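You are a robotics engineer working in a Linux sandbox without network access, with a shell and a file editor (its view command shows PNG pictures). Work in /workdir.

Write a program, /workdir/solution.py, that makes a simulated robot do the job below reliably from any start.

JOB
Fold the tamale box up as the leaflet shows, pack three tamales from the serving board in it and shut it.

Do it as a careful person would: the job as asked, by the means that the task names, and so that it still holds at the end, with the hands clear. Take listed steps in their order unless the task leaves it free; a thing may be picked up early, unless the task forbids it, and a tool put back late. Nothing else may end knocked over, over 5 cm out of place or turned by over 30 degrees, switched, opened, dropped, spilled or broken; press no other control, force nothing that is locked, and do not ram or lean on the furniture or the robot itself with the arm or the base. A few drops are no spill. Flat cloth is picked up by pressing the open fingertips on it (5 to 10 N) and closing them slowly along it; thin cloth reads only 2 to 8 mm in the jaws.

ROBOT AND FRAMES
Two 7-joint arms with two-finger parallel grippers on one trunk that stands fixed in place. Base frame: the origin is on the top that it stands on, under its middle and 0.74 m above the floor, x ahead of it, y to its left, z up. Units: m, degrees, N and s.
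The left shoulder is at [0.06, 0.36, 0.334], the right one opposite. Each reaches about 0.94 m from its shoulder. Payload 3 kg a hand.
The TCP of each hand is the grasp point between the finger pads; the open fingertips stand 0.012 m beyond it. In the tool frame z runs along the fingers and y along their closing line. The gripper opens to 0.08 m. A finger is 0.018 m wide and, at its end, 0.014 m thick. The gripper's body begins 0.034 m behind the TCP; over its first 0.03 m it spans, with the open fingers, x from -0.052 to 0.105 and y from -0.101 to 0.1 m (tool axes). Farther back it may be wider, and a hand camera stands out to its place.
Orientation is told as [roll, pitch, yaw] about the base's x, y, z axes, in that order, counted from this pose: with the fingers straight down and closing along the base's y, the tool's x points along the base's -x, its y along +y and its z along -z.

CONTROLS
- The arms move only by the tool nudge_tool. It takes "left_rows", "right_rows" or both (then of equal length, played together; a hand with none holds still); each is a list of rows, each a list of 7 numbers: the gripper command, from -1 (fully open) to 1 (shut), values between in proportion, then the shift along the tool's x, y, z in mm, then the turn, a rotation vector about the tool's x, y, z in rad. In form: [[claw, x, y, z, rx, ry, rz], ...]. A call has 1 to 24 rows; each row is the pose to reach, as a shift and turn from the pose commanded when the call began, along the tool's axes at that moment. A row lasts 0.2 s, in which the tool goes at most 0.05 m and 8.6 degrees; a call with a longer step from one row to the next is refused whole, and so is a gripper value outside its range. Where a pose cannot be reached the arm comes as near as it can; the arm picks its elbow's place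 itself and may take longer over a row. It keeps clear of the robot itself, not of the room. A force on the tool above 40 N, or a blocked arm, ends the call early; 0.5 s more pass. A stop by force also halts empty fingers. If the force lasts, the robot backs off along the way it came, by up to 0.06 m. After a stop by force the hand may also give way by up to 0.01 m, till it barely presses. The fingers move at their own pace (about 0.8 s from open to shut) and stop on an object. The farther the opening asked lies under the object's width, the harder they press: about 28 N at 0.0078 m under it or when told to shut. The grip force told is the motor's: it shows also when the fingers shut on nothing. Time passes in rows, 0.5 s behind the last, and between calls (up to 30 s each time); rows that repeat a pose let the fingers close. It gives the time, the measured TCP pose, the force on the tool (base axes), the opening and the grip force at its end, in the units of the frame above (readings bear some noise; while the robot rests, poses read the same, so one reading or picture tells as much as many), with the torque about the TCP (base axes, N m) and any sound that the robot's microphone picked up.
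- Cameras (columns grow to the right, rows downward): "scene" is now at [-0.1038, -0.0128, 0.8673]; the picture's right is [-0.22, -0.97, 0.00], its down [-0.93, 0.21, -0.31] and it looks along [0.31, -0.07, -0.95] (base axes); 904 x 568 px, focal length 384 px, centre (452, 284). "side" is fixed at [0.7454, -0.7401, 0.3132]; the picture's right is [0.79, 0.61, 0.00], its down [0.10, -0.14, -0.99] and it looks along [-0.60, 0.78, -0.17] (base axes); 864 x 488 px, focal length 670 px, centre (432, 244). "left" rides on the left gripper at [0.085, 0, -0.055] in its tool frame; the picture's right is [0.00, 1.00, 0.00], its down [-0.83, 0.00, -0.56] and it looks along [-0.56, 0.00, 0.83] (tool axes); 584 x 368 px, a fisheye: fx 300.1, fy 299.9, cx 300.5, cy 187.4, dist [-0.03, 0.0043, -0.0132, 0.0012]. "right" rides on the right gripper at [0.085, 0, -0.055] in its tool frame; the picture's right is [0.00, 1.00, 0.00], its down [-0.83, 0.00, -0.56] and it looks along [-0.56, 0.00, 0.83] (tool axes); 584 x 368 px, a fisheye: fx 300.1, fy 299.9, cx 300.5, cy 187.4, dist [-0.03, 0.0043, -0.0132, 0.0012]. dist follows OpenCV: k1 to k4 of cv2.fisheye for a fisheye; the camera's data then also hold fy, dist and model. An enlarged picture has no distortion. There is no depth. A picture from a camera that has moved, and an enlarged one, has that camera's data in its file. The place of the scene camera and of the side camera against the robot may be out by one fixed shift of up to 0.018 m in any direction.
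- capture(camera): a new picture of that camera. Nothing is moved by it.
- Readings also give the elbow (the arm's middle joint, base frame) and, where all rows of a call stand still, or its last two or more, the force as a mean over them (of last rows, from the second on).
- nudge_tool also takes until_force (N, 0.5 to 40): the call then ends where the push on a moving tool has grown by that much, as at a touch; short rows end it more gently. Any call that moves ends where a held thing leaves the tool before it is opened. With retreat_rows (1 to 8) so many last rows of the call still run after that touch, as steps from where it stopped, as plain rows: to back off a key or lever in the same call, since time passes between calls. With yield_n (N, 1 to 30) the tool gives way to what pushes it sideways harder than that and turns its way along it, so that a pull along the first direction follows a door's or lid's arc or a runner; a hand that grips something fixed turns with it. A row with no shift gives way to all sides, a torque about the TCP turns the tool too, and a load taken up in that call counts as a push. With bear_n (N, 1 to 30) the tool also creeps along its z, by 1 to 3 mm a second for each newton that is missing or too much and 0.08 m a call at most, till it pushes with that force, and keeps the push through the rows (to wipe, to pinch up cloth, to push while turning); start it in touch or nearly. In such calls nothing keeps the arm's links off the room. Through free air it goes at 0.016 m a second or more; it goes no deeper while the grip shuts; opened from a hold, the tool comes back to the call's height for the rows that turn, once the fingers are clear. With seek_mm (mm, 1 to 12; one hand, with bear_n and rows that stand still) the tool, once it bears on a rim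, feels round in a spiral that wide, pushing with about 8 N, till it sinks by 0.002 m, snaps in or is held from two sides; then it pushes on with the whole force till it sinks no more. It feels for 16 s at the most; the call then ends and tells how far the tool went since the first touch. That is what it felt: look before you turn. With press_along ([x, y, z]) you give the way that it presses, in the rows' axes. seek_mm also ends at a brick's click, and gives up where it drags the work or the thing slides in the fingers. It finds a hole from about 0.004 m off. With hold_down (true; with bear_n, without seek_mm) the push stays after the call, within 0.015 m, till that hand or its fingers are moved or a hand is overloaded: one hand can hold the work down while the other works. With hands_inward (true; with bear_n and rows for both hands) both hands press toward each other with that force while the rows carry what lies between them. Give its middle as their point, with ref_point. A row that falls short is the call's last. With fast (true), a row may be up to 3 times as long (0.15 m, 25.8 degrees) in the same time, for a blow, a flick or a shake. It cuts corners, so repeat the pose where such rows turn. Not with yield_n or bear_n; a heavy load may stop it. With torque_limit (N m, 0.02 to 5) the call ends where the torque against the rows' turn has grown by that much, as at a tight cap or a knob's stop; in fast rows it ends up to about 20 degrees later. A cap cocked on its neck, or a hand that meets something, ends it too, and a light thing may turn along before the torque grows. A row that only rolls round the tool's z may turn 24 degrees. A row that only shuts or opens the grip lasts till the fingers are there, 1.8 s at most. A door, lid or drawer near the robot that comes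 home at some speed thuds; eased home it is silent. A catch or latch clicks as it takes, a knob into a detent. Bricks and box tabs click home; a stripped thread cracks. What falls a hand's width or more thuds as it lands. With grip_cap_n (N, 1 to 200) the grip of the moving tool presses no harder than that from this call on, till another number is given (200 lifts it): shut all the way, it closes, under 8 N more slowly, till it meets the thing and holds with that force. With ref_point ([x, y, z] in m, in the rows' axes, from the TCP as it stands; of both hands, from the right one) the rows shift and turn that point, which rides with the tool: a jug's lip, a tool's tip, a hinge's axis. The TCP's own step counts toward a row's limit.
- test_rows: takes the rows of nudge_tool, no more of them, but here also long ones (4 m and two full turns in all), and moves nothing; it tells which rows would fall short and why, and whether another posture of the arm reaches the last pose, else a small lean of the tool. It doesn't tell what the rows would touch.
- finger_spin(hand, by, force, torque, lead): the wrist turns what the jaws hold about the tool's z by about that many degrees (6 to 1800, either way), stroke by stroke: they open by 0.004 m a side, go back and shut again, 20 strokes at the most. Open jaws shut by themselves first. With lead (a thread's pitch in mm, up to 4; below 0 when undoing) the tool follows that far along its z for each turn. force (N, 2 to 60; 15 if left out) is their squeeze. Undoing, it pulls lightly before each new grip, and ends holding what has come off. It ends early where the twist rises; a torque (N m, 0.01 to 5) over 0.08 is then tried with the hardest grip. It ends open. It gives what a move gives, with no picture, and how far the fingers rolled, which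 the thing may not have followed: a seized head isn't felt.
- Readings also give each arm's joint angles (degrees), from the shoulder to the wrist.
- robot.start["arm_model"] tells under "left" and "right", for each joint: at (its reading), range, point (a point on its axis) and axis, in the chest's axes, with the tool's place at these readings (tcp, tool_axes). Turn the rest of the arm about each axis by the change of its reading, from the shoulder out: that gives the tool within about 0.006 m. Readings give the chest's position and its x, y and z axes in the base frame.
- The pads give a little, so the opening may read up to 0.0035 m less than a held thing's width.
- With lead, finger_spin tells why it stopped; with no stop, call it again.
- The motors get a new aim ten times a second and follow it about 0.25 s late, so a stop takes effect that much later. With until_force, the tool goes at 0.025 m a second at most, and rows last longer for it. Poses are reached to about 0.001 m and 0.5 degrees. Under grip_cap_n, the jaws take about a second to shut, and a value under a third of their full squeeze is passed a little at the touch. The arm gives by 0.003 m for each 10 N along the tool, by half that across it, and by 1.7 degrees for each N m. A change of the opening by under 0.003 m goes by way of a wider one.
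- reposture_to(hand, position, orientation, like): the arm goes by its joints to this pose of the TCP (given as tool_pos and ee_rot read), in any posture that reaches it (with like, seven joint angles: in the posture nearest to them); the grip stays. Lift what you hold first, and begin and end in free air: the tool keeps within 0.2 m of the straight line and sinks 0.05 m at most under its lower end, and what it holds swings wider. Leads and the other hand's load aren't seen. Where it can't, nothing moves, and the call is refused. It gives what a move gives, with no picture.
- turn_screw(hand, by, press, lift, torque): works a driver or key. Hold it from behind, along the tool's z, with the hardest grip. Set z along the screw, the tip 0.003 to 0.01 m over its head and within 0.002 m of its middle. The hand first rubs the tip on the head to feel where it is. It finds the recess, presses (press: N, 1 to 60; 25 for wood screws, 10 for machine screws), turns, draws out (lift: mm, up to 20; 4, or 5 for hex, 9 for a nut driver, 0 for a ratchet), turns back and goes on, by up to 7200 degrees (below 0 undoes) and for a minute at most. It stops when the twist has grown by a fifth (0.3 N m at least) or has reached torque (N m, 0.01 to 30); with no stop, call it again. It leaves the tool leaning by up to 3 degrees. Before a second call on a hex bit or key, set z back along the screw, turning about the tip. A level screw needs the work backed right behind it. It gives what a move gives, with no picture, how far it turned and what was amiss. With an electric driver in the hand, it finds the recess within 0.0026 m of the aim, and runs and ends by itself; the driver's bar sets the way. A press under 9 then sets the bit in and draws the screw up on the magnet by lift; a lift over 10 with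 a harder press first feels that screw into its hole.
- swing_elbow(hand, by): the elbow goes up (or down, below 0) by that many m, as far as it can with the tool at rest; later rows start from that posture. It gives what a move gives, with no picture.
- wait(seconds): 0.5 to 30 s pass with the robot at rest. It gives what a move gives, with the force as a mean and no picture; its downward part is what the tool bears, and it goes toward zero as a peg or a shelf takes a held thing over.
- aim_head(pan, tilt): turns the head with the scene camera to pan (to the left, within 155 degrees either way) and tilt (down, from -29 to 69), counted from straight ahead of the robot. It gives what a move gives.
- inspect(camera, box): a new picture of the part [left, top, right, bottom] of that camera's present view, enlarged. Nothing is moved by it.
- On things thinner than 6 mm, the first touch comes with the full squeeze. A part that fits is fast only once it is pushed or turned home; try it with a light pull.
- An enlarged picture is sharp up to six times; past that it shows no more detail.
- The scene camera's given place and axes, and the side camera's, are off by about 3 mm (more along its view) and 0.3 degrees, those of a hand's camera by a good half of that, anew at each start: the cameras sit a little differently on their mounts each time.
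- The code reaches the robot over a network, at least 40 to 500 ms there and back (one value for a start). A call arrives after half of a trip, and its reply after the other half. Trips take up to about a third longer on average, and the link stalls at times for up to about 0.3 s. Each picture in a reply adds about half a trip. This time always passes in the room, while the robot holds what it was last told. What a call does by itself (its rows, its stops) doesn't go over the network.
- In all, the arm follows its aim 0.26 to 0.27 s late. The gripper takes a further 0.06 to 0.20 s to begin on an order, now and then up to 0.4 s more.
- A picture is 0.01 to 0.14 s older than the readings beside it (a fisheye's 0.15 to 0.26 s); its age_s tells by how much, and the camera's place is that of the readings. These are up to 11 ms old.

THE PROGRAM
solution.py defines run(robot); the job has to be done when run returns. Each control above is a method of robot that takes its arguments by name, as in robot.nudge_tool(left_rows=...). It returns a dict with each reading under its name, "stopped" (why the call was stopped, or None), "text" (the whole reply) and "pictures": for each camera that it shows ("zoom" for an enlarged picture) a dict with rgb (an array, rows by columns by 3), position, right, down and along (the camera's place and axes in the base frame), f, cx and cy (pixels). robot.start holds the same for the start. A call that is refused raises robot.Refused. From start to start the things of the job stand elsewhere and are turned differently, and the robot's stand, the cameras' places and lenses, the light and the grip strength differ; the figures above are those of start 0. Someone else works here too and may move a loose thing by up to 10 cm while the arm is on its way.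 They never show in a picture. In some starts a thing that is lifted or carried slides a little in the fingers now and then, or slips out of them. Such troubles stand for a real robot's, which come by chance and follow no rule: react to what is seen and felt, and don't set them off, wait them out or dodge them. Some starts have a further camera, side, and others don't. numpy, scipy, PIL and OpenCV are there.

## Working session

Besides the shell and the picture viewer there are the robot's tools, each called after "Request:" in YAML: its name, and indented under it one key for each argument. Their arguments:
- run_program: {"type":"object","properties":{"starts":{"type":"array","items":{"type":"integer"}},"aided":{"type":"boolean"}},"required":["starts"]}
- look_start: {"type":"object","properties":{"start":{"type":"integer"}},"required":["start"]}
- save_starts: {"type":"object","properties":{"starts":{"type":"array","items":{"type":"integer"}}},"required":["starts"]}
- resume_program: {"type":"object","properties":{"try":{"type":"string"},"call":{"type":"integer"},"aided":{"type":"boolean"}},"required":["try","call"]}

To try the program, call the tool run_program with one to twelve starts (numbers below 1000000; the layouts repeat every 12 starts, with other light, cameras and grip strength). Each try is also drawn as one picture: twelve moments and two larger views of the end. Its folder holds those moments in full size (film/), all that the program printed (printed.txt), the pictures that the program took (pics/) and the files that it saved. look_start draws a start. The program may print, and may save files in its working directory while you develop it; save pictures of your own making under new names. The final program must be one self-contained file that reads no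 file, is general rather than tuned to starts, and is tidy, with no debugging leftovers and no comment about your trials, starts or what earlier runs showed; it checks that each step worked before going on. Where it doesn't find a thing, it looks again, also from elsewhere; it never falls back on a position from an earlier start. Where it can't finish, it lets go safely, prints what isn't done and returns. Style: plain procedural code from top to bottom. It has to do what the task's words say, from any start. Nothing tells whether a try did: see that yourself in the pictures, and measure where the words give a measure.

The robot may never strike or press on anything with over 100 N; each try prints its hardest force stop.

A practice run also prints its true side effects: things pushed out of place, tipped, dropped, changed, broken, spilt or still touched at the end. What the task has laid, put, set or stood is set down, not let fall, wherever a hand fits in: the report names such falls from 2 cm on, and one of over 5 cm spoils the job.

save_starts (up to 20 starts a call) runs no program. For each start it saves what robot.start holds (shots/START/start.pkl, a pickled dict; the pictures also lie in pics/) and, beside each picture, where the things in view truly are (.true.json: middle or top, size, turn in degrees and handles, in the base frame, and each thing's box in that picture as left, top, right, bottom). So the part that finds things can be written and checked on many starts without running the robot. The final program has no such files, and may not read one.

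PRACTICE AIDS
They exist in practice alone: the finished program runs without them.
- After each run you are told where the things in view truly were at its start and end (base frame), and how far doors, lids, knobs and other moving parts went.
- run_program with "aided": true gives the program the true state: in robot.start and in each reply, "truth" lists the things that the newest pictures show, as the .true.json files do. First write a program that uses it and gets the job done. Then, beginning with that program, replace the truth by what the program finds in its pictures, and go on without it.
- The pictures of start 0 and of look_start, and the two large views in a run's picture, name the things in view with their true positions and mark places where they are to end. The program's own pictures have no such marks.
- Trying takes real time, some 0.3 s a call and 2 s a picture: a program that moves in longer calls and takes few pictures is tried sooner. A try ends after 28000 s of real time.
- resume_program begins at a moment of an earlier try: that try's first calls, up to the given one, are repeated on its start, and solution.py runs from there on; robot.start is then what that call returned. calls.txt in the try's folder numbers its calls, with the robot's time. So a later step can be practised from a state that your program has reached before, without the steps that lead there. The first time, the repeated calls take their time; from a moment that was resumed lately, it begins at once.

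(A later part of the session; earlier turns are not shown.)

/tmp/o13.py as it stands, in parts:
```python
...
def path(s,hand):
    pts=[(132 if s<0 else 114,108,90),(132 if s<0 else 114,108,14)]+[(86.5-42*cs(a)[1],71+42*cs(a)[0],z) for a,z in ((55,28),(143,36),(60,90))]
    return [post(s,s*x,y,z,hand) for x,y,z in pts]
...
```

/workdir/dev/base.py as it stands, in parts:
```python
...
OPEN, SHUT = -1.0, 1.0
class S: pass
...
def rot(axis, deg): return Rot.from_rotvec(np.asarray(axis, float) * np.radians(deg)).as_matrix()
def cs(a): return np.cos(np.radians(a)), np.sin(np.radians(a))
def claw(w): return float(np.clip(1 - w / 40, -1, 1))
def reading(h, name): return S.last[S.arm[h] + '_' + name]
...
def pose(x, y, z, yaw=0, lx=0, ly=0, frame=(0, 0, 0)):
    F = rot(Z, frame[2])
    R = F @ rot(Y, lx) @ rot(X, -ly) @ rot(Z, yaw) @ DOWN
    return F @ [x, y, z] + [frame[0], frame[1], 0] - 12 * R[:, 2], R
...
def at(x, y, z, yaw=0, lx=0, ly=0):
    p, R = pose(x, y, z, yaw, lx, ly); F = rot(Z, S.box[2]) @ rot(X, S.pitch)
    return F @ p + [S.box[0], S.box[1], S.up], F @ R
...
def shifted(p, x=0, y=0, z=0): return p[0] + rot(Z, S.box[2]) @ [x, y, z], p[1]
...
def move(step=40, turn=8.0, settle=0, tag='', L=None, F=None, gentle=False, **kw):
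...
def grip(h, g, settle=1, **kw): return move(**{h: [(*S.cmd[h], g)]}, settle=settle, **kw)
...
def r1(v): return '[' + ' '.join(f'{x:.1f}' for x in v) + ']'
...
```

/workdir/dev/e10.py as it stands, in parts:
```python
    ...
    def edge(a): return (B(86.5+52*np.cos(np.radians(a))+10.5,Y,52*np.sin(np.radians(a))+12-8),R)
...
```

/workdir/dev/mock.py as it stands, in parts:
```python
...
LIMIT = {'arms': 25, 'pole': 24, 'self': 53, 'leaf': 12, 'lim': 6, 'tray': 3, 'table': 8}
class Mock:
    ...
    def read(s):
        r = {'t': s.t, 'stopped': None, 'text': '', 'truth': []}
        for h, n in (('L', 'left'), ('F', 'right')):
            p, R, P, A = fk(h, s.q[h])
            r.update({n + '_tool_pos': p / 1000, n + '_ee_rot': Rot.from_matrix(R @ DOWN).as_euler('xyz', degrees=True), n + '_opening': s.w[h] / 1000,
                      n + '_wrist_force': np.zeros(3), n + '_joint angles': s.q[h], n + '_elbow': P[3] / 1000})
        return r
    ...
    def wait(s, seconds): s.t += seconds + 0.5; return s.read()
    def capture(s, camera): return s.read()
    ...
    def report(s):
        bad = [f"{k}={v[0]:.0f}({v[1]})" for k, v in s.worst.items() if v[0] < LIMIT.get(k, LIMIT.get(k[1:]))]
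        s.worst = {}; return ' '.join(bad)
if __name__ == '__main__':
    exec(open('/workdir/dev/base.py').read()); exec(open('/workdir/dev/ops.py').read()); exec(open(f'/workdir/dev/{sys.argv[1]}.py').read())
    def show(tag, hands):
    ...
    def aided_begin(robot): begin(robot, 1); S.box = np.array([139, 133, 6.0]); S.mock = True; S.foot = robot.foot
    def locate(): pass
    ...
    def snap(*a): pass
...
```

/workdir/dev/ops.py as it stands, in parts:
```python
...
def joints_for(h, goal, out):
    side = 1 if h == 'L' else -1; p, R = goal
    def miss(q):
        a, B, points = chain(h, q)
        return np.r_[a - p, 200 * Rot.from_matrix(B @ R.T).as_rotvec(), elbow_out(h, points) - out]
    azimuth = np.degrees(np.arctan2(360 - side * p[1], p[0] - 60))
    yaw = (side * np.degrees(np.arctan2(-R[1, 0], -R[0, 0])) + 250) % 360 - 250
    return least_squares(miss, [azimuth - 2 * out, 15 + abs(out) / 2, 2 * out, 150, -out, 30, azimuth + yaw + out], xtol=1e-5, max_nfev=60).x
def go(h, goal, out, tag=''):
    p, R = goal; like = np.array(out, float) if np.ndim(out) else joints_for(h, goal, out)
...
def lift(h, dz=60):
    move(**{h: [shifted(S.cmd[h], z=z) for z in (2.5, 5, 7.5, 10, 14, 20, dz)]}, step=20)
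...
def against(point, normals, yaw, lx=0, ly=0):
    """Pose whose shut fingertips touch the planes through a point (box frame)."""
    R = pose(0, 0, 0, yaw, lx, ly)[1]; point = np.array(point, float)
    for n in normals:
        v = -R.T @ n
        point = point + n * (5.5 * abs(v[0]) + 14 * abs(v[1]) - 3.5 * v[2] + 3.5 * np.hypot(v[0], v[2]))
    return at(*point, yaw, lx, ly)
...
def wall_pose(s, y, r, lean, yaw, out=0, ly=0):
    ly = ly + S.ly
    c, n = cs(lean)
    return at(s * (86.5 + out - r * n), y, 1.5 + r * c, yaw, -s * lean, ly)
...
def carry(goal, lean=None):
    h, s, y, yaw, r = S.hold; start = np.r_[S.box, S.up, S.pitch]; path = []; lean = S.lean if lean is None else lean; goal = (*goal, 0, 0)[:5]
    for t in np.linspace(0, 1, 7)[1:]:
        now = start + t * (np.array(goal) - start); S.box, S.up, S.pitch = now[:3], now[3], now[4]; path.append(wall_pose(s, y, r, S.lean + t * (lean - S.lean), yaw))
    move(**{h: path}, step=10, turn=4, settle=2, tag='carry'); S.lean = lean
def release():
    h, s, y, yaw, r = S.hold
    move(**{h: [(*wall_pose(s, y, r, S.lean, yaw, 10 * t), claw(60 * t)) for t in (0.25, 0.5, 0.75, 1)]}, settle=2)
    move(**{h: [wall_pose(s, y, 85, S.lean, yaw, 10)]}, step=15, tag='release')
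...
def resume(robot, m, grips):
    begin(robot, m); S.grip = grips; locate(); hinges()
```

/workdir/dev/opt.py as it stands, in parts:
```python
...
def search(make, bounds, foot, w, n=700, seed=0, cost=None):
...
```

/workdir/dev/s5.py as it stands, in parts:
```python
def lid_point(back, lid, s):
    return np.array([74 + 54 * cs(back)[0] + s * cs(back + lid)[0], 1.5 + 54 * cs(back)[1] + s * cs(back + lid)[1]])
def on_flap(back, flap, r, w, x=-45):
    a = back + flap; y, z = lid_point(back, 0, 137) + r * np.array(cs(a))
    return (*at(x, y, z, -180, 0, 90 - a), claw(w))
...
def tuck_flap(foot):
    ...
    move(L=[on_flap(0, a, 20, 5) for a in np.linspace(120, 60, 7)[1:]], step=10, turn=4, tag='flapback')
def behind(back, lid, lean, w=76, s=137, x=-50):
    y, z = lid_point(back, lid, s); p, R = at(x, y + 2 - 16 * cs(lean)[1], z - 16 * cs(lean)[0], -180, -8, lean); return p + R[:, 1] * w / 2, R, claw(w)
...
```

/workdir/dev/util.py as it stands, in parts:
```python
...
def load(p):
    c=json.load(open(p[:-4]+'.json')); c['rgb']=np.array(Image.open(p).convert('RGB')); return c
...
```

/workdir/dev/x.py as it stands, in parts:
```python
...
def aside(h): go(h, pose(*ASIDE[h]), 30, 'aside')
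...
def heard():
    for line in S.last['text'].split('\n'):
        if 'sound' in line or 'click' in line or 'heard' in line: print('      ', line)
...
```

Request:
resume_program:
  try: "067_start7"
  call: 225
  aided: true

```text
start 7: the program ran to its end; ended at 557 s after 11 calls; force stops 0; side effects: tamale box left side is still touched; picture: runs/068_start7/film.png
truly, at the start (base frame, m): tamale box middle [0.139, -0.133, 0.002], turned 174.0 degrees; tamale middle [0.146, 0.195, 0.022], turned -180.0 degrees; tamale box inside top [0.139, -0.135, 0.003], turned 174.0 degrees; tamale middle [0.228, 0.195, 0.022], turned -175.0 degrees; tamale middle [0.064, 0.195, 0.022], turned 175.0 degrees; box leaflet middle [0.466, -0.182, 0.133], turned -87.0 degrees; door lever middle [0.772, 0.612, 0.281], turned to -0.0 degrees (shut 0.0, open 40.0); tamale box left front ear middle [0.261, -0.045, 0.002], turned to -0.0 degrees (shut 90.0, open 0.0); serving board middle [0.146, 0.195, 0.006], turned -90.0 degrees; tamale box left side middle [0.252, -0.144, 0.002], turned to -0.0 degrees (shut 90.0, open 0.0)
truly, at the end (base frame, m): tamale box middle [0.331, 0.199, 0.054], turned 160.0 degrees; tamale middle [0.146, 0.195, 0.022], turned -180.0 degrees; tamale box inside top [0.33, 0.197, 0.055], turned 160.0 degrees; tamale middle [0.228, 0.195, 0.022], turned -175.0 degrees; tamale middle [0.064, 0.195, 0.022], turned 175.0 degrees; tamale box left side middle [0.413, 0.171, 0.083], turned to 88.9 degrees (shut 90.0, open 0.0); tamale box inner wall middle [0.354, 0.264, 0.077], turned to 94.1 degrees (shut 90.0, open 0.0); tamale box front wall middle [0.356, 0.271, 0.076], turned to 89.5 degrees (shut 90.0, open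 0.0); tamale box wall top middle [0.355, 0.269, 0.103], turned to 85.1 degrees (shut 90.0, open 0.0); tamale box left back ear middle [0.36, 0.11, 0.087], turned to 80.8 degrees (shut 90.0, open 0.0); tamale box right front ear middle [0.301, 0.287, 0.075], turned to 89.6 degrees (shut 90.0, open 0.0); tamale box right lid wing middle [0.185, 0.046, 0.098], turned to 81.5 degrees (shut 90.0, open 0.0); tamale box lid flap middle [0.239, -0.053, 0.116], turned to 59.8 degrees (shut 90.0, open 0.0); tamale box lid middle [0.265, 0.016, 0.08], turned to 5.1 degrees (shut 90.0, open 0.0); tamale box back wall middle [0.297, 0.104, 0.062], turned to 3.8 degrees (shut 90.0, open 0.0); tamale box right side middle [0.249, 0.23, 0.078], turned to 88.9 degrees (shut 90.0, open 0.0)
truly, parts that move: door lever turns from 0 (shut) to 40 (open) degrees: -0 at the start, -0 to -0 on the way, -0 at the end; tamale box left front ear turns from 90 (shut) to 0 (open) degrees: -0 at the start, -0 to 89.6 on the way, 89.6 at the end; tamale box left side turns from 90 (shut) to 0 (open) degrees: -0 at the start, -0 to 89.3 on the way, 88.9 at the end; tamale box wall top turns from 90 (shut) to 0 (open) degrees: 85.1 at the start, 85.1 to 85.1 on the way, 85.1 at the end; tamale box inner wall turns from 90 (shut) to 0 (open) degrees: 94 at the start, 94 to 94.1 on the way, 94.1 at the end; tamale box front wall turns from 90 (shut) to 0 (open) degrees: 89.5 at the start, 89.5 to 89.5 on the way, 89.5 at the end; tamale box left back ear turns from 90 (shut) to 0 (open) degrees: 80.8 at the start, 80.6 to 81.2 on the way, 80.8 at the end; tamale box right front ear turns from 90 (shut) to 0 (open) degrees: 89.6 at the start, 89.6 to 89.6 on the way, 89.6 at the end
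shut t=534 L=[-43.3 273.7 18.3] e=[0.8 -0.7 0.2] f=[1.7 -5.0 0.3] q4,5=153,-136  | front=90 inner=94 Fbe=81 Ffe=90 Fwg=87 Fs=89 lidflap=58 Nfe=90 Nwg=82 top=85 box=[339.0 -284.0 20.0] tilt=5
lid45 t=539 L=[-45.7 209.4 157.4] e=[-0.7 0.3 0.8] f=[-0.8 1.2 0.1] q4,5=140,-47 F=[87.2 -46.3 26.6] e=[0.7 -1.3 1.1] f=[0.8 -1.5 -0.7] q4,5=158,4  | front=90 inner=94 Fbe=81 Ffe=90 Fwg=87 Fs=89 lid=22 lidflap=41 Nfe=90 Nwg=82 top=85 box=[335.0 -240.0 20.0] tilt=5
   SNAP back=24 front=90 inner=94 Fbe=81 Ffe=90 Fwg=87 Fs=89 lid=22 lidflap=41 Nfe=90 Nwg=82 top=85 box=[335.0 -240.0 20.0] tilt=5
behind t=543 L=[-50.6 170.2 127.4] e=[0.3 -0.6 0.0] f=[0.2 0.1 -0.1] q4,5=141,-60  | back=3 front=90 inner=94 Fbe=81 Ffe=90 Fs=89 lid=5 lidflap=60 Nbe=82 Nfe=90 Nwg=82 top=85 box=[335.0 -239.0 20.0] tilt=4
   SNAP back=3 front=90 inner=94 Fbe=81 Ffe=90 Fs=89 lid=5 lidflap=60 Nbe=82 Nfe=90 Nwg=82 top=85 box=[335.0 -239.0 20.0] tilt=4
back90 t=549 L=[-54.7 24.9 202.9] e=[-1.5 -1.1 0.8] f=[0.1 -0.3 -0.0] q4,5=131,-85 F=[87.4 -46.4 25.3] e=[0.9 -1.4 -0.2] f=[0.1 -0.0 -0.6] q4,5=150,-69  | back=4 front=90 inner=94 Fbe=81 Ffe=90 Fs=89 Nbe=82 Nfe=90 Nwg=82 Ns=89 top=85 box=[331.0 -199.0 20.0] tilt=4
   SNAP back=4 front=90 inner=94 Fbe=81 Ffe=90 Fs=89 Nbe=82 Nfe=90 Nwg=82 Ns=89 top=85 box=[331.0 -199.0 20.0] tilt=4
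let t=554 L=[-52.3 185.4 109.2] e=[-1.3 -1.0 -0.7] f=[-0.2 1.1 -0.8] q4,5=150,-64  | front=90 inner=94 Fbe=81 Ffe=90 Fs=89 lid=5 lidflap=60 Nbe=82 Nfe=90 Nwg=82 top=85 box=[331.0 -199.0 20.0] tilt=4
   SNAP back=4 front=90 inner=94 Fbe=81 Ffe=90 Fs=89 lid=5 lidflap=60 Nfe=90 Nwg=82 top=85 box=[331.0 -199.0 20.0] tilt=4
```

```bash
cd /workdir; export OMP_NUM_THREADS=1; cat > dev/s6.py <<'E'
def on_lid(back, lid, s, x, yaw, lx, ly):
    """Pose whose shut fingers touch the lid from behind, their ends s from its hinge."""
    c, n = cs(back + lid); normal = np.array([0, n, -c])
    if back + lid > 90 - ly: return against(np.array([x, *lid_point(back, lid, s)]) + 1.5 * normal, [normal], yaw, lx, ly)
    c, n = cs(90 - ly); normal = np.array([0, n, -c])
    return against(np.array([x, *lid_point(back, lid, 137)]) + 1.5 * normal - (137 - s) * np.array([0, c, n]), [normal], yaw, lx, ly)
def tipped(x, y, yaw, pitch):
    """The tray's pose when it is tipped up on its front edge."""
    c, n = cs(pitch); return np.array([*(np.array([x, y, 0]) - rot(Z, yaw) @ Y * 75.5 * (1 - c))[:2], yaw, 75.5 * n, pitch])
def place(state): S.box, S.up, S.pitch = np.array(state[:3], float), state[3], state[4]
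E
cat > /tmp/o16.py <<'E'
import sys; sys.path.insert(0,'/workdir/dev')
exec(open('/workdir/dev/opt.py').read()); exec(open('/workdir/dev/s5.py').read()); exec(open('/workdir/dev/s6.py').read())
foot=320; LIMIT['arms']=36; LIMIT['pole']=28
def states(v): return [(tipped(v['cx'],v['cy'],v['yaw'],v['p']*k),b,l) for k,b,l in ((1,-3,v['l0']),(.5,45,(v['l0']+v['l1'])/2),(0,97,v['l1']),(0,65,v['l1']),(0,36,v['l2']))]
def make(v):
    L=[];F=[]
    for st,back,ly in states(v):
        place(st); L.append(on_lid(back,0,120,v['gx'],v['ly'],v['lx'],ly)); F.append(at(86.5,-45,24,90,0,v['fy']))
    L.append(shifted(L[-1],z=60)); L.insert(0,shifted(L[0],y=15,z=70)); F.insert(0,F[0])
    return [{'L':(v['sL'],L),'F':(v['sF'],F)}]
B=dict(cx=(170,250),cy=(-50,30),yaw=(-10,35),p=(8,45),sL=(0,55),sF=(10,55),gx=(-55,30),fy=(-14,-2),ly=(-125,-55),lx=(-5,25),l0=(30,50),l1=(15,35),l2=(12,30))
def cost(v):
    c=0
    for st,back,ly in states(v):
        place(st)
        for x,s in ((86,0),(84,137),(65,182)):
            p=at(x,*lid_point(max(back,0),0,s))[0]; c=max(c,min(p[0]-foot-0.5*p[2]+15,p[1]+55))
        for x,y in ((87,-76),(-87,-76),(87,76)):
            p=at(x,y,0)[0]; c=max(c,min(-120-p[1],295-p[0]),p[0]-335,min(p[0]-foot+10,p[1]+55))
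    return c
search(make,B,foot,{'L':0,'F':3},n=700,cost=cost,seed=1)
E
cat > /tmp/o17.py <<'E'
import sys; sys.path.insert(0,'/workdir/dev')
exec(open('/workdir/dev/opt.py').read()); exec(open('/workdir/dev/s5.py').read()); exec(open('/workdir/dev/s6.py').read())
foot=320; LIMIT['arms']=36; LIMIT['pole']=28
def make(v):
    place([v['cx'],v['cy'],v['yaw'],0,0])
    L=[on_lid(b,l,s,v['gx'],v['ly'],v['lx']*k,ly) for b,l,s,ly,k in ((36,0,120,v['l0'],1),(65,0,120,v['l0'],1),(90,5,120,v['l1'],.7),(90,40,100,v['l1'],.5),(90,69,v['s'],v['l1'],.5),(90,80,v['s'],v['l1'],.5))]
    L.insert(0,shifted(L[0],y=10,z=60))
    f=lambda y,z,ly: against([v['gx']+v['dx'],y,z],[-Y],v['fyaw'],v['fx'],ly)
    F=[f(-85,90,v['f0'])]+[f(-75.5,25,v['f0'])]*4+[f(-100,60,v['f1']),f(-62,60,v['f1'])]
    return [{'L':(v['sL'],L),'F':(v['sF'],F)}]
B=dict(cx=(170,250),cy=(-40,90),yaw=(-10,35),sL=(0,55),sF=(0,55),gx=(-30,40),dx=(-15,15),ly=(-115,-65),lx=(-5,25),l0=(12,30),l1=(12,30),s=(50,80),fyaw=(70,110),fx=(-5,20),f0=(-25,-8),f1=(-35,-18))
def cost(v):
    c=0; place([v['cx'],v['cy'],v['yaw'],0,0])
    for x,s in ((86,0),(84,137)):
        p=at(x,*lid_point(40,0,s))[0]; c=max(c,min(p[0]-foot-0.5*p[2]+15,p[1]+55))
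    for x,y in ((87,-76),(-87,-76),(87,76)):
        p=at(x,y,0)[0]; c=max(c,min(-120-p[1],295-p[0]),p[0]-335,min(p[0]-foot+10,p[1]+55))
    return c
search(make,B,foot,{'L':0,'F':0},n=800,cost=cost,seed=1)
E
(timeout 560 python3 /tmp/o16.py > /tmp/a.txt 2>&1 &  timeout 560 python3 /tmp/o17.py > /tmp/b.txt 2>&1; wait); cat /tmp/a.txt /tmp/b.txt
```

```text
foot 320 score -6 {'cx': 215, 'cy': -44, 'yaw': -4, 'p': 36, 'sL': 17, 'sF': 53, 'gx': 26, 'fy': -3, 'ly': -125, 'lx': 25, 'l0': 40, 'l1': 22, 'l2': 14}
    {'L': [-128, 41, 158, 165, 2, 67, -78], 'F': [-57, 60, 52, 153, -142, 10, 38]} arms=44(hand/l7) Lleaf=14(hand) Llim=4(j4)
foot 320 score -12 {'cx': 215, 'cy': -39, 'yaw': 0, 'sL': 39, 'sF': 13, 'gx': 38, 'dx': 10, 'ly': -115, 'lx': 25, 'l0': 12, 'l1': 29, 's': 72, 'fyaw': 104, 'fx': 20, 'f0': -17, 'f1': -19}
    {'L': [-106, 44, 116, 172, -22, 54, -72], 'F': [-76, 14, 111, 169, 29, 25, -92]} Lself=54(wrist/l2) Lleaf=12(hand) Llim=2(j4) Flim=5(j4)
```

```bash
cd /workdir; export OMP_NUM_THREADS=1; python3 - <<'E'
s=open('dev/s5.py').read()
i=s.index("def behind(")
s=s[:i]
open('dev/s5.py','w').write(s)
E
cat >> dev/s6.py <<'E'
def together(states, lid_hand, **kw):
    h, s, y, yaw, r = S.hold; F = []; L = []
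    for t, state in zip(np.linspace(0, 1, len(states) + 1)[1:], states):
        place(state); F.append(wall_pose(s, y, r, 0, yaw)); L.append(lid_hand(t))
    move(F=F, L=L, step=10, turn=3, settle=2, **kw)
def back_up(foot):
    move(L=[on_flap(0, 60, 20, 40), on_flap(0, 60, 80, 40)], step=15, tag='off')
    home = (min(240, foot - 105), -42, -4)
    move(L=[shifted(S.cmd['L'], z=120)]); aside('L')
    carry([290, -140, 10, 70]); carry([*home[:2], home[2], 70, 20]); carry(tipped(*home, 36))
    hand = lambda back, ly, s=120: on_lid(back, 0, s, 20, -125, 22, ly)
    grip('L', SHUT, 0); go('L', shifted(hand(-3, 40), y=15, z=70), 17)
    move(L=[shifted(hand(-3, 40), y=12), hand(-3, 40)], step=8, settle=1, tag='behind')
    together([tipped(*home, 36 * (1 - t)) for t in np.linspace(0, 1, 13)[1:]], lambda t: hand(-3 + 100 * t, 40 - 18 * t), tag='back90'); snap('side')
    move(L=[hand(97 - 67 * t, 22 - 8 * t) for t in np.linspace(0, 1, 9)[1:]], step=14, tag='let')
    lift('L', 70); aside('L'); release(); S.ly = 0; aside('F'); locate()
def tamales():
    found = [(1000 * S.M @ t['centre'], (S.m * t['yaw'] + 90) % 180 - 90) for t in S.robot.capture(camera='scene')['truth'] if t['name'] == 'tamale']
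    return sorted(found, key=lambda t: -t[0][0])
def pack(foot):
    for k, ((x, y, z), yaw) in enumerate(tamales()):
        if k == 2:
            move(L=[(*at(0, 3, 130, -90), SHUT), at(0, 3, 40, -90)], step=25); move(L=[at(0, 3, 9, -90)], step=6, settle=1)
            move(L=[(*at(0, 3, 9, -90), claw(w)) for w in (8, 16, 24, 32, 38, 44)], settle=3, tag='spread'); move(L=[(*at(0, 3, 9, -90), claw(36)), at(0, 3, 130, -90)], step=25)
        grip('L', claw(58), 0); go('L', pose(x, y, 130, yaw - 90), 10)
        move(L=[pose(x, y, 45, yaw - 90)], step=25); move(L=[pose(x, y, 18, yaw - 90)], step=8, settle=1)
        grip('L', claw(24), 4, tag='take'); print(reading('L', 'opening'), reading('L', 'grasp_force'))
        move(L=[pose(x, y, 130, yaw - 90)], step=20, settle=5, tag='lifted'); print(reading('L', 'opening'), reading('L', 'grasp_force'))
        slot = (37, -37, 0)[k]
        move(L=[at(slot, 3, 130, -90)], step=25); move(L=[at(slot, 3, 30, -90)], step=20); move(L=[at(slot, 3, 9.5, -90)], step=5, settle=2, tag='laid')
        grip('L', claw(41), 3); move(L=[at(slot, 3, 130, -90)], step=20, tag='up')
    print([(r1(rot(Z, -S.box[2]) @ (p - [*S.box[:2], 0])), a) for p, a in tamales()])
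def shut(foot):
    hand = lambda back, lid, s, lx, ly: on_lid(back, lid, s, 25, -115, lx, ly)
    front = lambda y, z, ly: against([35, y, z], [-Y], 104, 15, ly)
    aside('L'); grip('L', SHUT, 0); grip('F', SHUT, 0); locate()
    go('F', front(-88, 90, -17), 13); move(F=[front(-84, 28, -17), front(-76.5, 28, -17)], step=10, settle=1, tag='block')
    go('L', shifted(hand(34, 0, 120, 22, 12), y=10, z=60), 39); move(L=[hand(34, 0, 120, 22, 12)], step=12)
    move(L=[hand(34 + 57 * t, 8 * t, 120, 22 - 6 * t, 12 + 14 * t) for t in np.linspace(0, 1, 9)[1:]], step=10, settle=1, tag='back90')
    move(L=[hand(91, 8 + 32 * t, 120 - 20 * t, 16 - 4 * t, 26) for t in np.linspace(0, 1, 6)[1:]], step=8, settle=1, tag='lid40'); snap('side')
    move(F=[front(-100, 40, -19), front(-112, 60, -19)], step=10)
    move(L=[hand(91, 40 + 18 * t, 100 - 18 * t, 12, 26) for t in np.linspace(0, 1, 4)[1:]], step=5, settle=1, tag='lid58')
    move(L=[hand(91, 58 + 10 * t, 82 - 10 * t, 12, 26) for t in np.linspace(0, 1, 4)[1:]], step=4, settle=1, tag='lid68'); snap('side')
    move(F=[front(-62, 60, -19)], step=5, settle=2, tag='tuck'); snap('side')
    move(L=[hand(91, 68 + 9 * t, 72, 12, 26) for t in np.linspace(0, 1, 4)[1:]], step=3, settle=1, tag='lid77')
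    move(F=[front(-100, 65, -19), front(-110, 120, -19)], step=10, tag='away'); snap('side')
    move(L=[hand(90, 77 + 14 * t, 72, 12, 26) for t in np.linspace(0, 1, 4)[1:]], step=3, settle=3, tag='lid91'); heard(); snap('side')
    lift('L', 70); heard(); S.last = S.robot.wait(seconds=5); snap('side')
E
cat > dev/e36.py <<'E'
def main(robot):
    resume(robot, -1, {'L': claw(5), 'F': SHUT}); S.box = np.array([340, -285, 20.0]); S.up = 85; S.pitch = -5; S.ly = -4; S.lean = 0; S.hold = ('F', 1, -45, 90, 24)
    back_up(370); pack(370); shut(370)
E
cat > /tmp/mk4.py <<'E'
def tamales(): return [(np.array([x,-195,22.]),0) for x in (228,146,64)]
def main(robot):
    robot.q={'L':np.array([-57,19,84,162,-31,35,54.]),'F':np.array([12,44,63,135,-86,33,87.])}; robot.start=robot.read()
    aided_begin(robot); foot = S.foot
    S.box=np.array([176,-22,-3.]); robot.report()
    tuck_flap(foot); back_up(foot); pack(foot); shut(foot)
E
cat dev/s[1-6].py /tmp/mk4.py > dev/x.py; python3 dev/mock.py x 370 | grep -v '^0\.'; python3 -c "
import json
for t in json.load(open('shots/7/pics/000_scene.true.json'))['things']:
    if t['name']=='tamale': print(t)"
```

```text
         t=16 F[260,-74,93] q[-49,45,78,161,-89,33,22] !! Fself=40(strip/l2)
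         t=18 F[260,-72,37] q[-34,48,66,155,-92,39,27] !! Fself=47(strip/l2)
   wander [ 79.   5. -11.]
         t=64 L[189,-3,259] q[-68,47,123,168,-86,28,-32] !! Lself=22(strip/l2)
   wander [ 68.   0. -13.]
aside    t=68 L[338,190,282] q[-106,39,136,152,-17,71,27] !! Lself=23(strip/l2)
   wander [ -60.   71. -158.]
behind   t=87 L[279,175,187] q[57,-28,-26,168,2,50,-82] !! Llim=6(j4)
let      t=97 L[282,210,87] q[74,-6,-49,168,30,35,-128] !! Llim=5(j4)
         t=100 L[282,210,157] q[58,-26,-39,170,6,47,-108] !! Llim=4(j4)
   wander [ -79.   53. -144.]
aside    t=104 L[338,190,282] q[-106,39,136,152,-17,71,27] !! Llim=4(j4)
   wander [ 16.  -1. -49.]
         t=117 L[228,-195,142] q[47,23,26,121,-16,39,-6] !! arms=-29(l7/hand)
         t=119 L[228,-195,57] q[51,34,21,119,-23,31,-2] !! arms=-18(hand/hand)
         t=121 L[228,-195,30] q[53,37,19,118,-24,29,0] !! arms=22(wrist/hand)
take     t=122 L[228,-195,30] q[53,37,19,118,-24,29,0] !! arms=23(l7/hand)
{'name': 'tamale', 'centre': [0.146, 0.195, 0.022], 'size': [0.036, 0.104, 0.02], 'yaw': -180.0, 'tilt': 0, 'foot_top_z': [0.012, 0.032], 'box': [331, 322, 375, 341]}
{'name': 'tamale', 'centre': [0.228, 0.195, 0.022], 'size': [0.036, 0.104, 0.02], 'yaw': -175.0, 'tilt': 0, 'foot_top_z': [0.012, 0.032], 'box': [330, 290, 372, 311]}
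{'name': 'tamale', 'centre': [0.064, 0.195, 0.022], 'size': [0.036, 0.104, 0.02], 'yaw': 175.0, 'tilt': 0, 'foot_top_z': [0.012, 0.032], 'box': [333, 356, 378, 374]}Traceback (most recent call last):
  File "/workdir/dev/mock.py", line 106, in <module>
    main(Mock(float(sys.argv[2]) if len(sys.argv) > 2 else 350))
    ~~~~^^^^^^^^^^^^^^^^^^^^^^^^^^^^^^^^^^^^^^^^^^^^^^^^^^^^^^^^
  File "<string>", line 166, in main
  File "<string>", line 139, in pack
  File "<string>", line 11, in reading
KeyError: 'left_grasp_force'
```

```bash
cd /workdir; export OMP_NUM_THREADS=1; python3 - <<'E'
s=open('dev/ops.py').read()
s=s.replace("""    return least_squares(miss, [azimuth - 2 * out, 15 + abs(out) / 2, 2 * out, 150, -out, 30, azimuth + yaw + out], xtol=1e-5, max_nfev=60).x
""","""    q = least_squares(miss, [azimuth - 2 * out, 15 + abs(out) / 2, 2 * out, 150, -out, 30, azimuth + yaw + out], xtol=1e-5, max_nfev=60).x
    twin = np.r_[q[0] % 360 - 180, -q[1], q[2] % 360 - 180, q[3:]]
    return min(q, twin, key=lambda v: np.abs(v - reading(h, 'joint angles')).sum() + 1000 * (np.abs(v[[0, 2]]).max() > 162))
""")
open('dev/ops.py','w').write(s)
s=open('dev/s6.py').read()
s=s.replace("move(L=[shifted(S.cmd['L'], z=120)]); aside('L')","move(L=[pose(300, 70, 200, -160, 10, 10)], step=25); aside('L')")
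s=s.replace("S.ly = 0; aside('F'); locate()","S.ly = 0; go('F', pose(470, -400, 280, 30), 15); locate()")
s=s.replace("; print(reading('L', 'opening'), reading('L', 'grasp_force'))","; print(reading('L', 'opening'))")
open('dev/s6.py','w').write(s)
E
cat dev/s[1-6].py /tmp/mk4.py > dev/x.py; python3 dev/mock.py x 370 | grep -v '^0\.'
```

```text
         t=16 F[260,-74,93] q[-49,45,78,161,-89,33,22] !! Fself=40(strip/l2)
         t=18 F[260,-72,37] q[-34,48,66,155,-92,39,27] !! Fself=47(strip/l2)
   wander [ 79.   5. -11.]
         t=65 L[302,72,212] q[-67,52,106,156,-46,53,-80] !! Lself=26(strip/l2)
behind   t=88 L[279,175,187] q[-123,28,154,168,2,50,-82] !! Llim=6(j4)
let      t=98 L[282,210,87] q[-106,6,131,168,30,35,-128] !! Llim=5(j4)
         t=101 L[282,210,157] q[-122,26,141,170,6,47,-108] !! Llim=4(j4)
aside    t=105 L[338,190,282] q[-106,39,136,152,-17,71,27] !! Llim=4(j4)
   wander [ 67. -12.  35.]
   wander [ 16.  -1. -49.]
         t=175 L[64,-195,142] q[59,20,30,126,-17,37,11] !! arms=13(l7/l2)
         t=177 L[64,-195,57] q[64,31,23,124,-25,29,17] !! arms=13(l7/l2)
         t=179 L[64,-195,30] q[66,35,21,123,-28,26,19] !! arms=16(l7/l2)
take     t=181 L[64,-195,30] q[66,35,21,123,-28,26,19] !! arms=21(l7/l2)
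lifted   t=184 L[64,-195,142] q[59,20,30,126,-17,38,11] !! arms=13(l7/l2)
[('[-1.3 -153.5 22.0]', 0), ('[-83.1 -159.2 22.0]', 0), ('[-164.9 -164.9 22.0]', 0)]
   wander [48. -1. 40.]
   wander [30. 69. -9.]
         t=205 F[271,-147,101] q[-83,15,119,172,34,18,-93] !! Flim=2(j4)
block    t=208 F[272,-135,39] q[-23,23,63,166,46,3,-106] !! Flim=3(j4)
         t=226 F[269,-171,71] q[-58,14,93,172,51,13,-113] !! Fself=51(wrist/l2) Flim=2(j4)
lid58    t=229 L[268,-34,112] q[159,-30,-111,156,-9,4,-64] !! Llim=5(j1)
lid68    t=231 L[268,-31,96] q[164,-31,-117,155,-9,2,-65] !! Llim=0(j1)
tuck     t=234 F[273,-121,71] q[-37,16,79,167,51,10,-106] !! Flim=3(j4)
lid77    t=237 L[268,-35,85] q[168,-32,-121,154,-9,0,-66] !! Llim=-4(j1)
away     t=240 F[269,-169,131] q[-111,23,139,177,22,24,-87] !! Fself=51(wrist/l2) Flim=-3(j4)
lid91    t=242 L[268,-37,69] q[173,-34,-125,153,-9,-2,-66] !! Llim=-9(j1)
         t=245 L[268,-37,139] q[151,-29,-102,156,-8,8,-63] !! Llim=-8(j1)
```

```bash
cd /workdir; export OMP_NUM_THREADS=1; python3 - <<'E'
s=open('/tmp/o17.py').read()
s=s.replace("foot=320;","foot=float(sys.argv[1]);").replace("against([v['gx']+v['dx'],y,z]","against([v['dx'],y,z]").replace("gx=(-30,40),dx=(-15,15),ly=(-115,-65),lx=(-5,25),l0=(12,30)","gx=(20,60),dx=(85,108),ly=(-140,-65),lx=(-5,28),l0=(0,25)").replace("fyaw=(70,110),fx=(-5,20),f0=(-25,-8),f1=(-35,-18)","fyaw=(80,100),fx=(-2,12),f0=(-15,-6),f1=(-25,-14)").replace("{'L':0,'F':0}","{'L':0,'F':78}").replace("l1=(12,30)","l1=(8,30)").replace("f(-85,90,","f(-80,70,").replace("f(-100,60","f(-95,60")
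open('/tmp/o17.py','w').write(s)
E
(timeout 560 python3 /tmp/o17.py 320 > /tmp/a.txt 2>&1 &  timeout 560 python3 /tmp/o17.py 348 > /tmp/b.txt 2>&1; wait); cat /tmp/a.txt /tmp/b.txt
```

```text
foot 320.0 score -4 {'cx': 223, 'cy': -40, 'yaw': 2, 'sL': 40, 'sF': 8, 'gx': 20, 'dx': 91, 'ly': -95, 'lx': 28, 'l0': 0, 'l1': 25, 's': 52, 'fyaw': 97, 'fx': 12, 'f0': -8, 'f1': -14}
    {'L': [-96, 44, 114, 168, -26, 63, -40], 'F': [-30, 9, 67, 162, 15, 21, -75]} Lleaf=16(hand) Llim=6(j4) Flim=9(j4)
foot 348.0 score 5 {'cx': 248, 'cy': -39, 'yaw': 0, 'sL': 2, 'sF': 55, 'gx': 20, 'dx': 97, 'ly': -118, 'lx': 28, 'l0': 0, 'l1': 30, 's': 51, 'fyaw': 97, 'fx': 12, 'f0': -7, 'f1': -21}
    {'L': [32, -18, -6, 164, 12, 60, -99], 'F': [-59, 56, 76, 152, -68, 49, -19]} Llim=10(j4)
```

```bash
cd /workdir; export OMP_NUM_THREADS=1; python3 - <<'E'
s=open('dev/s6.py').read()
i=s.index("def shut(")
s=s[:i]+'''def shut(foot):
    hand = lambda back, lid, s, lx, ly: on_lid(back, lid, s, 25, -95, lx, ly)
    def front(y, z, ly):
        p, R = against([45, y, z], [-Y], 92, 10, ly); return p - R[:, 1] * 46, R
    aside('L'); grip('L', SHUT, 0); grip('F', claw(78), 0); locate()
    go('F', front(-86, 90, -8), 30); move(F=[front(-84, 34, -8), front(-76.5, 34, -8)], step=10, settle=1, tag='block')
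    go('L', shifted(hand(34, 0, 120, 26, 6), y=10, z=60), 35); move(L=[hand(34, 0, 120, 26, 6)], step=12)
    move(L=[hand(34 + 57 * t, 8 * t, 120, 26 - 10 * t, 6 + 18 * t) for t in np.linspace(0, 1, 9)[1:]], step=10, settle=1, tag='back90')
    move(L=[hand(91, 8 + 32 * t, 120 - 25 * t, 16 - 6 * t, 24) for t in np.linspace(0, 1, 6)[1:]], step=8, settle=1, tag='lid40'); snap('side')
    move(F=[front(-100, 40, -12), front(-112, 60, -16)], step=10)
    move(L=[hand(91, 40 + 18 * t, 95 - 18 * t, 10, 24) for t in np.linspace(0, 1, 4)[1:]], step=5, settle=1, tag='lid58')
    move(L=[hand(91, 58 + 10 * t, 77 - 12 * t, 10, 24) for t in np.linspace(0, 1, 4)[1:]], step=4, settle=1, tag='lid68'); snap('side')
    move(F=[front(-62, 60, -16)], step=5, settle=2, tag='tuck'); snap('side')
    move(L=[hand(91, 68 + 9 * t, 65, 10, 24) for t in np.linspace(0, 1, 4)[1:]], step=3, settle=1, tag='lid77')
    move(F=[front(-100, 65, -16), front(-105, 120, -12)], step=10, tag='away'); snap('side')
    move(L=[hand(90, 77 + 14 * t, 65, 10, 24) for t in np.linspace(0, 1, 4)[1:]], step=3, settle=3, tag='lid91'); heard(); snap('side')
    lift('L', 70); heard(); S.last = S.robot.wait(seconds=5); snap('side')
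'''
s=s.replace("min(240, foot - 105), -42, -4","min(245, foot - 100), -42, -2").replace("move(L=[pose(300, 70, 200, -160, 10, 10)], step=25)","move(L=[shifted(S.cmd['L'], z=50), pose(310, 20, 200, -150, 5, 5)], step=25)").replace("go('L', pose(x, y, 130, yaw - 90), 10)","go('L', pose(x, y, 130, yaw - 90, 0, 0), 10)")
open('dev/s6.py','w').write(s)
E
cat dev/s[1-6].py /tmp/mk4.py > dev/x.py; python3 dev/mock.py x 370 | grep -v '^0\.'; python3 -c "
exec(open('dev/base.py').read()); print(pose(0,0,0,92,10,-8)[1])"
```

```text
         t=16 F[260,-74,93] q[-49,45,78,161,-89,33,22] !! Fself=40(strip/l2)
         t=18 F[260,-72,37] q[-34,48,66,155,-92,39,27] !! Fself=47(strip/l2)
   wander [ 79.   5. -11.]
         t=65 L[311,21,212] q[-53,44,102,148,-48,53,-64] !! Lself=31(strip/l2)
behind   t=88 L[276,177,187] q[-124,29,154,168,2,49,-81] !! Llim=5(j4)
let      t=98 L[278,211,87] q[-106,7,131,170,30,33,-127] !! Llim=4(j4)
         t=101 L[278,211,157] q[-124,27,141,171,6,46,-106] !! Llim=3(j4)
aside    t=105 L[338,190,282] q[-106,39,136,152,-17,71,27] !! Llim=3(j4)
   wander [ 67. -13.  38.]
   wander [ 16.  -1. -49.]
         t=175 L[64,-195,142] q[59,20,30,126,-17,37,11] !! arms=13(l7/l2)
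         t=177 L[64,-195,57] q[64,31,23,124,-25,29,17] !! arms=13(l7/l2)
         t=179 L[64,-195,30] q[66,35,21,123,-28,26,19] !! arms=16(l7/l2)
take     t=181 L[64,-195,30] q[66,35,21,123,-28,26,19] !! arms=21(l7/l2)
lifted   t=184 L[64,-195,142] q[59,20,30,126,-17,38,11] !! arms=13(l7/l2)
[('[-11.7 -153.5 22.0]', 0), ('[-93.6 -156.4 22.0]', 0), ('[-175.6 -159.2 22.0]', 0)]
   wander [48. -0. 40.]
   wander [52.  6.  7.]
lid58    t=229 L[272,-29,110] q[162,-26,-112,156,-4,3,-46] !! Llim=2(j1)
lid68    t=231 L[273,-24,93] q[167,-28,-118,156,-4,0,-47] !! Llim=-3(j1)
lid77    t=237 L[272,-28,85] q[171,-29,-122,156,-4,-1,-47] !! Llim=-7(j1)
lid91    t=242 L[272,-29,71] q[175,-30,-126,155,-4,-3,-48] !! Llim=-11(j1)
         t=245 L[272,-29,141] q[150,-24,-99,157,-3,8,-44] !! Llim=-11(j1)
[[ 0.01021686 -0.98505126 -0.17195825]
 [-0.98966482 -0.03455986  0.1391731 ]
 [-0.14303549  0.16875911 -0.97522367]]
```

```bash
cd /workdir; export OMP_NUM_THREADS=1; python3 - <<'E'
import re
s=open('dev/ops.py').read()
s=s.replace("return min(q, twin, key=lambda v: np.abs(v - reading(h, 'joint angles')).sum() + 1000 * (np.abs(v[[0, 2]]).max() > 162))","return min(q, twin, key=lambda v: (np.abs(v[[0, 2]]).max() > 162, v[1] < 0))")
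open('dev/ops.py','w').write(s)
s=open('dev/s6.py').read()
s=s.replace("yaw - 90, 0, 0)","yaw - 90)").replace("yaw - 90)","yaw - 90, 0, 7)")
s=re.sub(r"at\(slot, 3, ([\d.]+), -90\)",r"at(slot, 3, \1, -90, 0, 7)",s)
s=s.replace("move(L=[shifted(S.cmd['L'], z=50), pose(310, 20, 200, -150, 5, 5)], step=25)","move(L=[pose(230, -20, 150, -160, 0, 10), pose(310, 20, 200, -150, 5, 5)], step=25)")
open('dev/s6.py','w').write(s)
E
cat dev/s[1-6].py /tmp/mk4.py > dev/x.py; python3 dev/mock.py x 370 | grep -v '^0\.'; cat dev/base.py dev/ops.py dev/s[1-6].py dev/e36.py > solution.py
```

```text
         t=16 F[260,-74,93] q[-49,45,78,161,-89,33,22] !! Fself=40(strip/l2)
         t=18 F[260,-72,37] q[-34,48,66,155,-92,39,27] !! Fself=47(strip/l2)
   wander [ 79.   5. -11.]
         t=65 L[311,21,212] q[-53,43,102,148,-46,52,-65] !! Lself=52(strip/l2)
behind   t=89 L[276,177,187] q[-124,29,154,168,2,49,-81] !! Llim=5(j4)
let      t=98 L[278,211,87] q[-106,7,131,170,30,33,-127] !! Llim=4(j4)
         t=101 L[278,211,157] q[-124,27,141,171,6,46,-106] !! Llim=3(j4)
aside    t=105 L[338,190,282] q[-106,39,136,152,-17,71,27] !! Llim=3(j4)
   wander [ 67. -13.  38.]
   wander [ 14.  -3. -52.]
         t=176 L[64,-194,142] q[56,19,32,131,-21,27,14] !! Lpole=20(wrist/)
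         t=177 L[64,-194,57] q[64,30,22,128,-33,19,23] !! Lpole=20(wrist/)
         t=179 L[64,-194,30] q[66,34,19,127,-36,16,25] !! Lpole=21(wrist/)
take     t=181 L[64,-194,30] q[66,34,19,127,-36,16,25] !! Lpole=22(wrist/)
lifted   t=184 L[64,-194,142] q[55,19,33,131,-21,27,15] !! Lpole=20(wrist/)
         t=187 L[245,-38,142] q[28,1,37,153,7,20,-34] !! Lpole=22(wrist/)
[('[-11.7 -153.5 22.0]', 0), ('[-93.6 -156.4 22.0]', 0), ('[-175.6 -159.2 22.0]', 0)]
   wander [-41. -10. -86.]
   wander [52.  6.  7.]
```

Request:
resume_program:
  try: "067_start7"
  call: 225
  aided: true

```text
start 7: the program ran to its end; ended at 713 s after 84 calls; force stops 0; side effects: none; picture: runs/069_start7/film.png
truly, at the start (base frame, m): tamale box middle [0.139, -0.133, 0.002], turned 174.0 degrees; tamale middle [0.146, 0.195, 0.022], turned -180.0 degrees; tamale box inside top [0.139, -0.135, 0.003], turned 174.0 degrees; tamale middle [0.228, 0.195, 0.022], turned -175.0 degrees; tamale middle [0.064, 0.195, 0.022], turned 175.0 degrees; box leaflet middle [0.466, -0.182, 0.133], turned -87.0 degrees; door lever middle [0.772, 0.612, 0.281], turned to -0.0 degrees (shut 0.0, open 40.0); tamale box left front ear middle [0.261, -0.045, 0.002], turned to -0.0 degrees (shut 90.0, open 0.0); serving board middle [0.146, 0.195, 0.006], turned -90.0 degrees; tamale box left side middle [0.252, -0.144, 0.002], turned to -0.0 degrees (shut 90.0, open 0.0)
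truly, at the end (base frame, m): tamale box middle [0.247, 0.046, 0.002], turned -178.0 degrees; tamale middle [0.304, 0.045, 0.013], turned -178.0 degrees; tamale box inside top [0.247, 0.044, 0.003], turned -178.0 degrees; tamale middle [0.191, 0.043, 0.013], turned -178.0 degrees; tamale middle [0.247, 0.043, 0.013], turned -178.0 degrees; tamale box left front ear middle [0.302, 0.118, 0.028], turned to 89.6 degrees (shut 90.0, open 0.0); tamale box wall top middle [0.245, 0.117, 0.055], turned to 85.1 degrees (shut 90.0, open 0.0); tamale box left side middle [0.333, 0.048, 0.028], turned to 89.6 degrees (shut 90.0, open 0.0); tamale box left back ear middle [0.307, -0.028, 0.028], turned to 80.6 degrees (shut 90.0, open 0.0); tamale box front wall middle [0.245, 0.12, 0.028], turned to 89.5 degrees (shut 90.0, open 0.0); tamale box inner wall middle [0.245, 0.113, 0.029], turned to 94.1 degrees (shut 90.0, open 0.0); tamale box right back ear middle [0.191, -0.031, 0.029], turned to 81.6 degrees (shut 90.0, open 0.0); tamale box right side middle [0.16, 0.044, 0.028], turned to 88.9 degrees (shut 90.0, open 0.0); tamale box right front ear middle [0.187, 0.115, 0.029], turned to 89.6 degrees (shut 90.0, open 0.0); tamale box back wall middle [0.25, -0.055, 0.002], turned to 0.0 degrees (shut 90.0, open 0.0); tamale box left lid wing middle [0.335, -0.141, 0.043], turned to 86.5 degrees (shut 90.0, open 0.0)
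truly, parts that move: door lever turns from 0 (shut) to 40 (open) degrees: -0 at the start, -0 to -0 on the way, -0 at the end; tamale box left front ear turns from 90 (shut) to 0 (open) degrees: -0 at the start, -0 to 89.6 on the way, 89.6 at the end; tamale box left side turns from 90 (shut) to 0 (open) degrees: -0 at the start, -0 to 89.6 on the way, 89.6 at the end; tamale box lid flap turns from 90 (shut) to 0 (open) degrees: 50.9 at the start, 50.7 to 99.9 on the way, 55.6 at the end; tamale box inner wall turns from 90 (shut) to 0 (open) degrees: 94.1 at the start, 94.1 to 94.1 on the way, 94.1 at the end; tamale box right lid wing turns from 90 (shut) to 0 (open) degrees: 81.5 at the start, 81.4 to 81.5 on the way, 81.4 at the end; tamale box front wall turns from 90 (shut) to 0 (open) degrees: 89.5 at the start, 89.5 to 89.5 on the way, 89.5 at the end; tamale box wall top turns from 90 (shut) to 0 (open) degrees: 85.1 at the start, 85.1 to 85.1 on the way, 85.1 at the end
=152,5  | front=90 inner=94 Fbe=81 Fwg=86 Fs=90 lid=18 Nbe=82 Nfe=90 Ns=89 top=85 box=[247.0 -46.0 -2.0]
[('[56.9 3.0 13.0]', -2.0), ('[-0.1 3.0 13.0]', -2.0), ('[-56.1 1.0 13.0]', -2.0)]
aside t=664 L=[79.6 239.0 270.4] e=[-0.1 0.0 0.4] f=[-0.1 -0.0 0.3] q4,5=152,-19  | Fbe=81 Fwg=86 Fs=90 lid=18 lidflap=56 Nbe=82 Nwg=81 Ns=89 box=[247.0 -46.0 -2.0]
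block t=673 F=[90.7 -83.2 27.1] e=[0.4 0.7 0.8] f=[0.4 0.3 -0.2] q4,5=155,-52  | front=90 inner=94 Fbe=81 Fs=90 Nbe=82 Nfe=90 Ns=89 top=85 box=[247.0 -46.0 -2.0]
back90 t=684 L=[24.8 64.0 175.2] e=[-0.2 0.6 -0.3] f=[0.1 -0.6 -0.2] q4,5=160,-14  | front=90 inner=94 Fbe=81 Fwg=86 Fs=90 Nbe=82 Nfe=90 Ns=89 top=85 box=[247.0 -46.0 -2.0]
lid40 t=687 L=[25.8 15.7 131.5] e=[0.8 0.3 0.2] f=[-0.5 -0.4 1.0] q4,5=156,-12  | front=90 inner=94 Fbe=81 Fwg=86 Fs=90 Nbe=82 Nfe=90 Ns=89 top=85 box=[247.0 -46.0 -2.0]
   SNAP front=90 inner=94 Fbe=81 Fwg=86 Fs=90 lid=18 Nbe=82 Ns=89 top=85 box=[247.0 -46.0 -2.0]
lid58 t=692 L=[24.2 9.7 99.3] e=[-0.8 0.4 0.4] f=[-0.5 -0.5 0.2] q4,5=155,-12  | front=90 inner=94 Fbe=81 Fwg=86 Fs=90 lid=18 Nbe=82 Ns=89 top=85 box=[247.0 -46.0 -2.0]
lid68 t=694 L=[24.9 13.9 82.9] e=[-0.1 0.1 0.3] f=[-0.7 -0.2 0.1] q4,5=155,-13  | front=90 inner=94 Fbe=81 Fwg=86 Fs=90 lid=18 Nbe=82 Ns=89 top=85 box=[247.0 -46.0 -2.0]
   SNAP front=90 inner=94 Fbe=81 Fwg=86 Fs=90 lid=18 Nbe=82 Ns=89 top=85 box=[247.0 -46.0 -2.0]
tuck t=697 F=[89.5 -68.8 51.7] e=[-0.9 -0.0 -0.7] f=[0.1 0.2 -0.2] q4,5=158,-48  | front=90 inner=94 Fbe=81 Fwg=86 Fs=90 lid=18 Nbe=82 Nwg=81 Ns=89 top=85 box=[247.0 -46.0 -2.0]
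   SNAP front=90 inner=94 Fbe=81 Fwg=86 Fs=90 lid=18 Nbe=82 Nwg=81 Ns=89 top=85 box=[247.0 -46.0 -2.0]
lid77 t=699 L=[25.0 11.1 73.9] e=[-0.0 0.6 0.1] f=[0.2 0.2 0.7] q4,5=154,-13  | front=90 inner=94 Fbe=81 Fwg=86 Fs=90 lid=18 Nbe=82 Nwg=81 Ns=89 top=85 box=[247.0 -46.0 -2.0]
away t=702 F=[90.7 -113.0 111.3] e=[0.4 -1.0 -1.0] f=[0.2 0.7 0.0] q4,5=163,-41  | front=90 inner=94 Fbe=81 Fwg=86 Fs=90 lid=18 Nbe=82 Nwg=81 Ns=89 top=85 box=[247.0 -46.0 -2.0]
   SNAP front=90 inner=94 Fbe=81 Fwg=86 Fs=90 lid=18 Nbe=82 Nwg=81 Ns=89 top=85 box=[247.0 -46.0 -2.0]
lid91 t=704 L=[25.1 9.4 59.9] e=[0.1 0.5 -0.6] f=[-0.2 0.1 0.2] q4,5=153,-13  | front=90 inner=94 Fbe=81 Fwg=86 Fs=90 lid=18 Nbe=82 Nwg=81 Ns=89 top=85 box=[247.0 -46.0 -2.0]
   SNAP front=90 inner=94 Fbe=81 Fwg=86 Fs=90 lid=18 Nbe=82 Nwg=81 Ns=89 top=85 box=[247.0 -46.0 -2.0]
   SNAP front=90 inner=94 Fbe=81 Fwg=86 Fs=90 lid=18 Nbe=82 Ns=89 top=85 box=[247.0 -46.0 -2.0]
```

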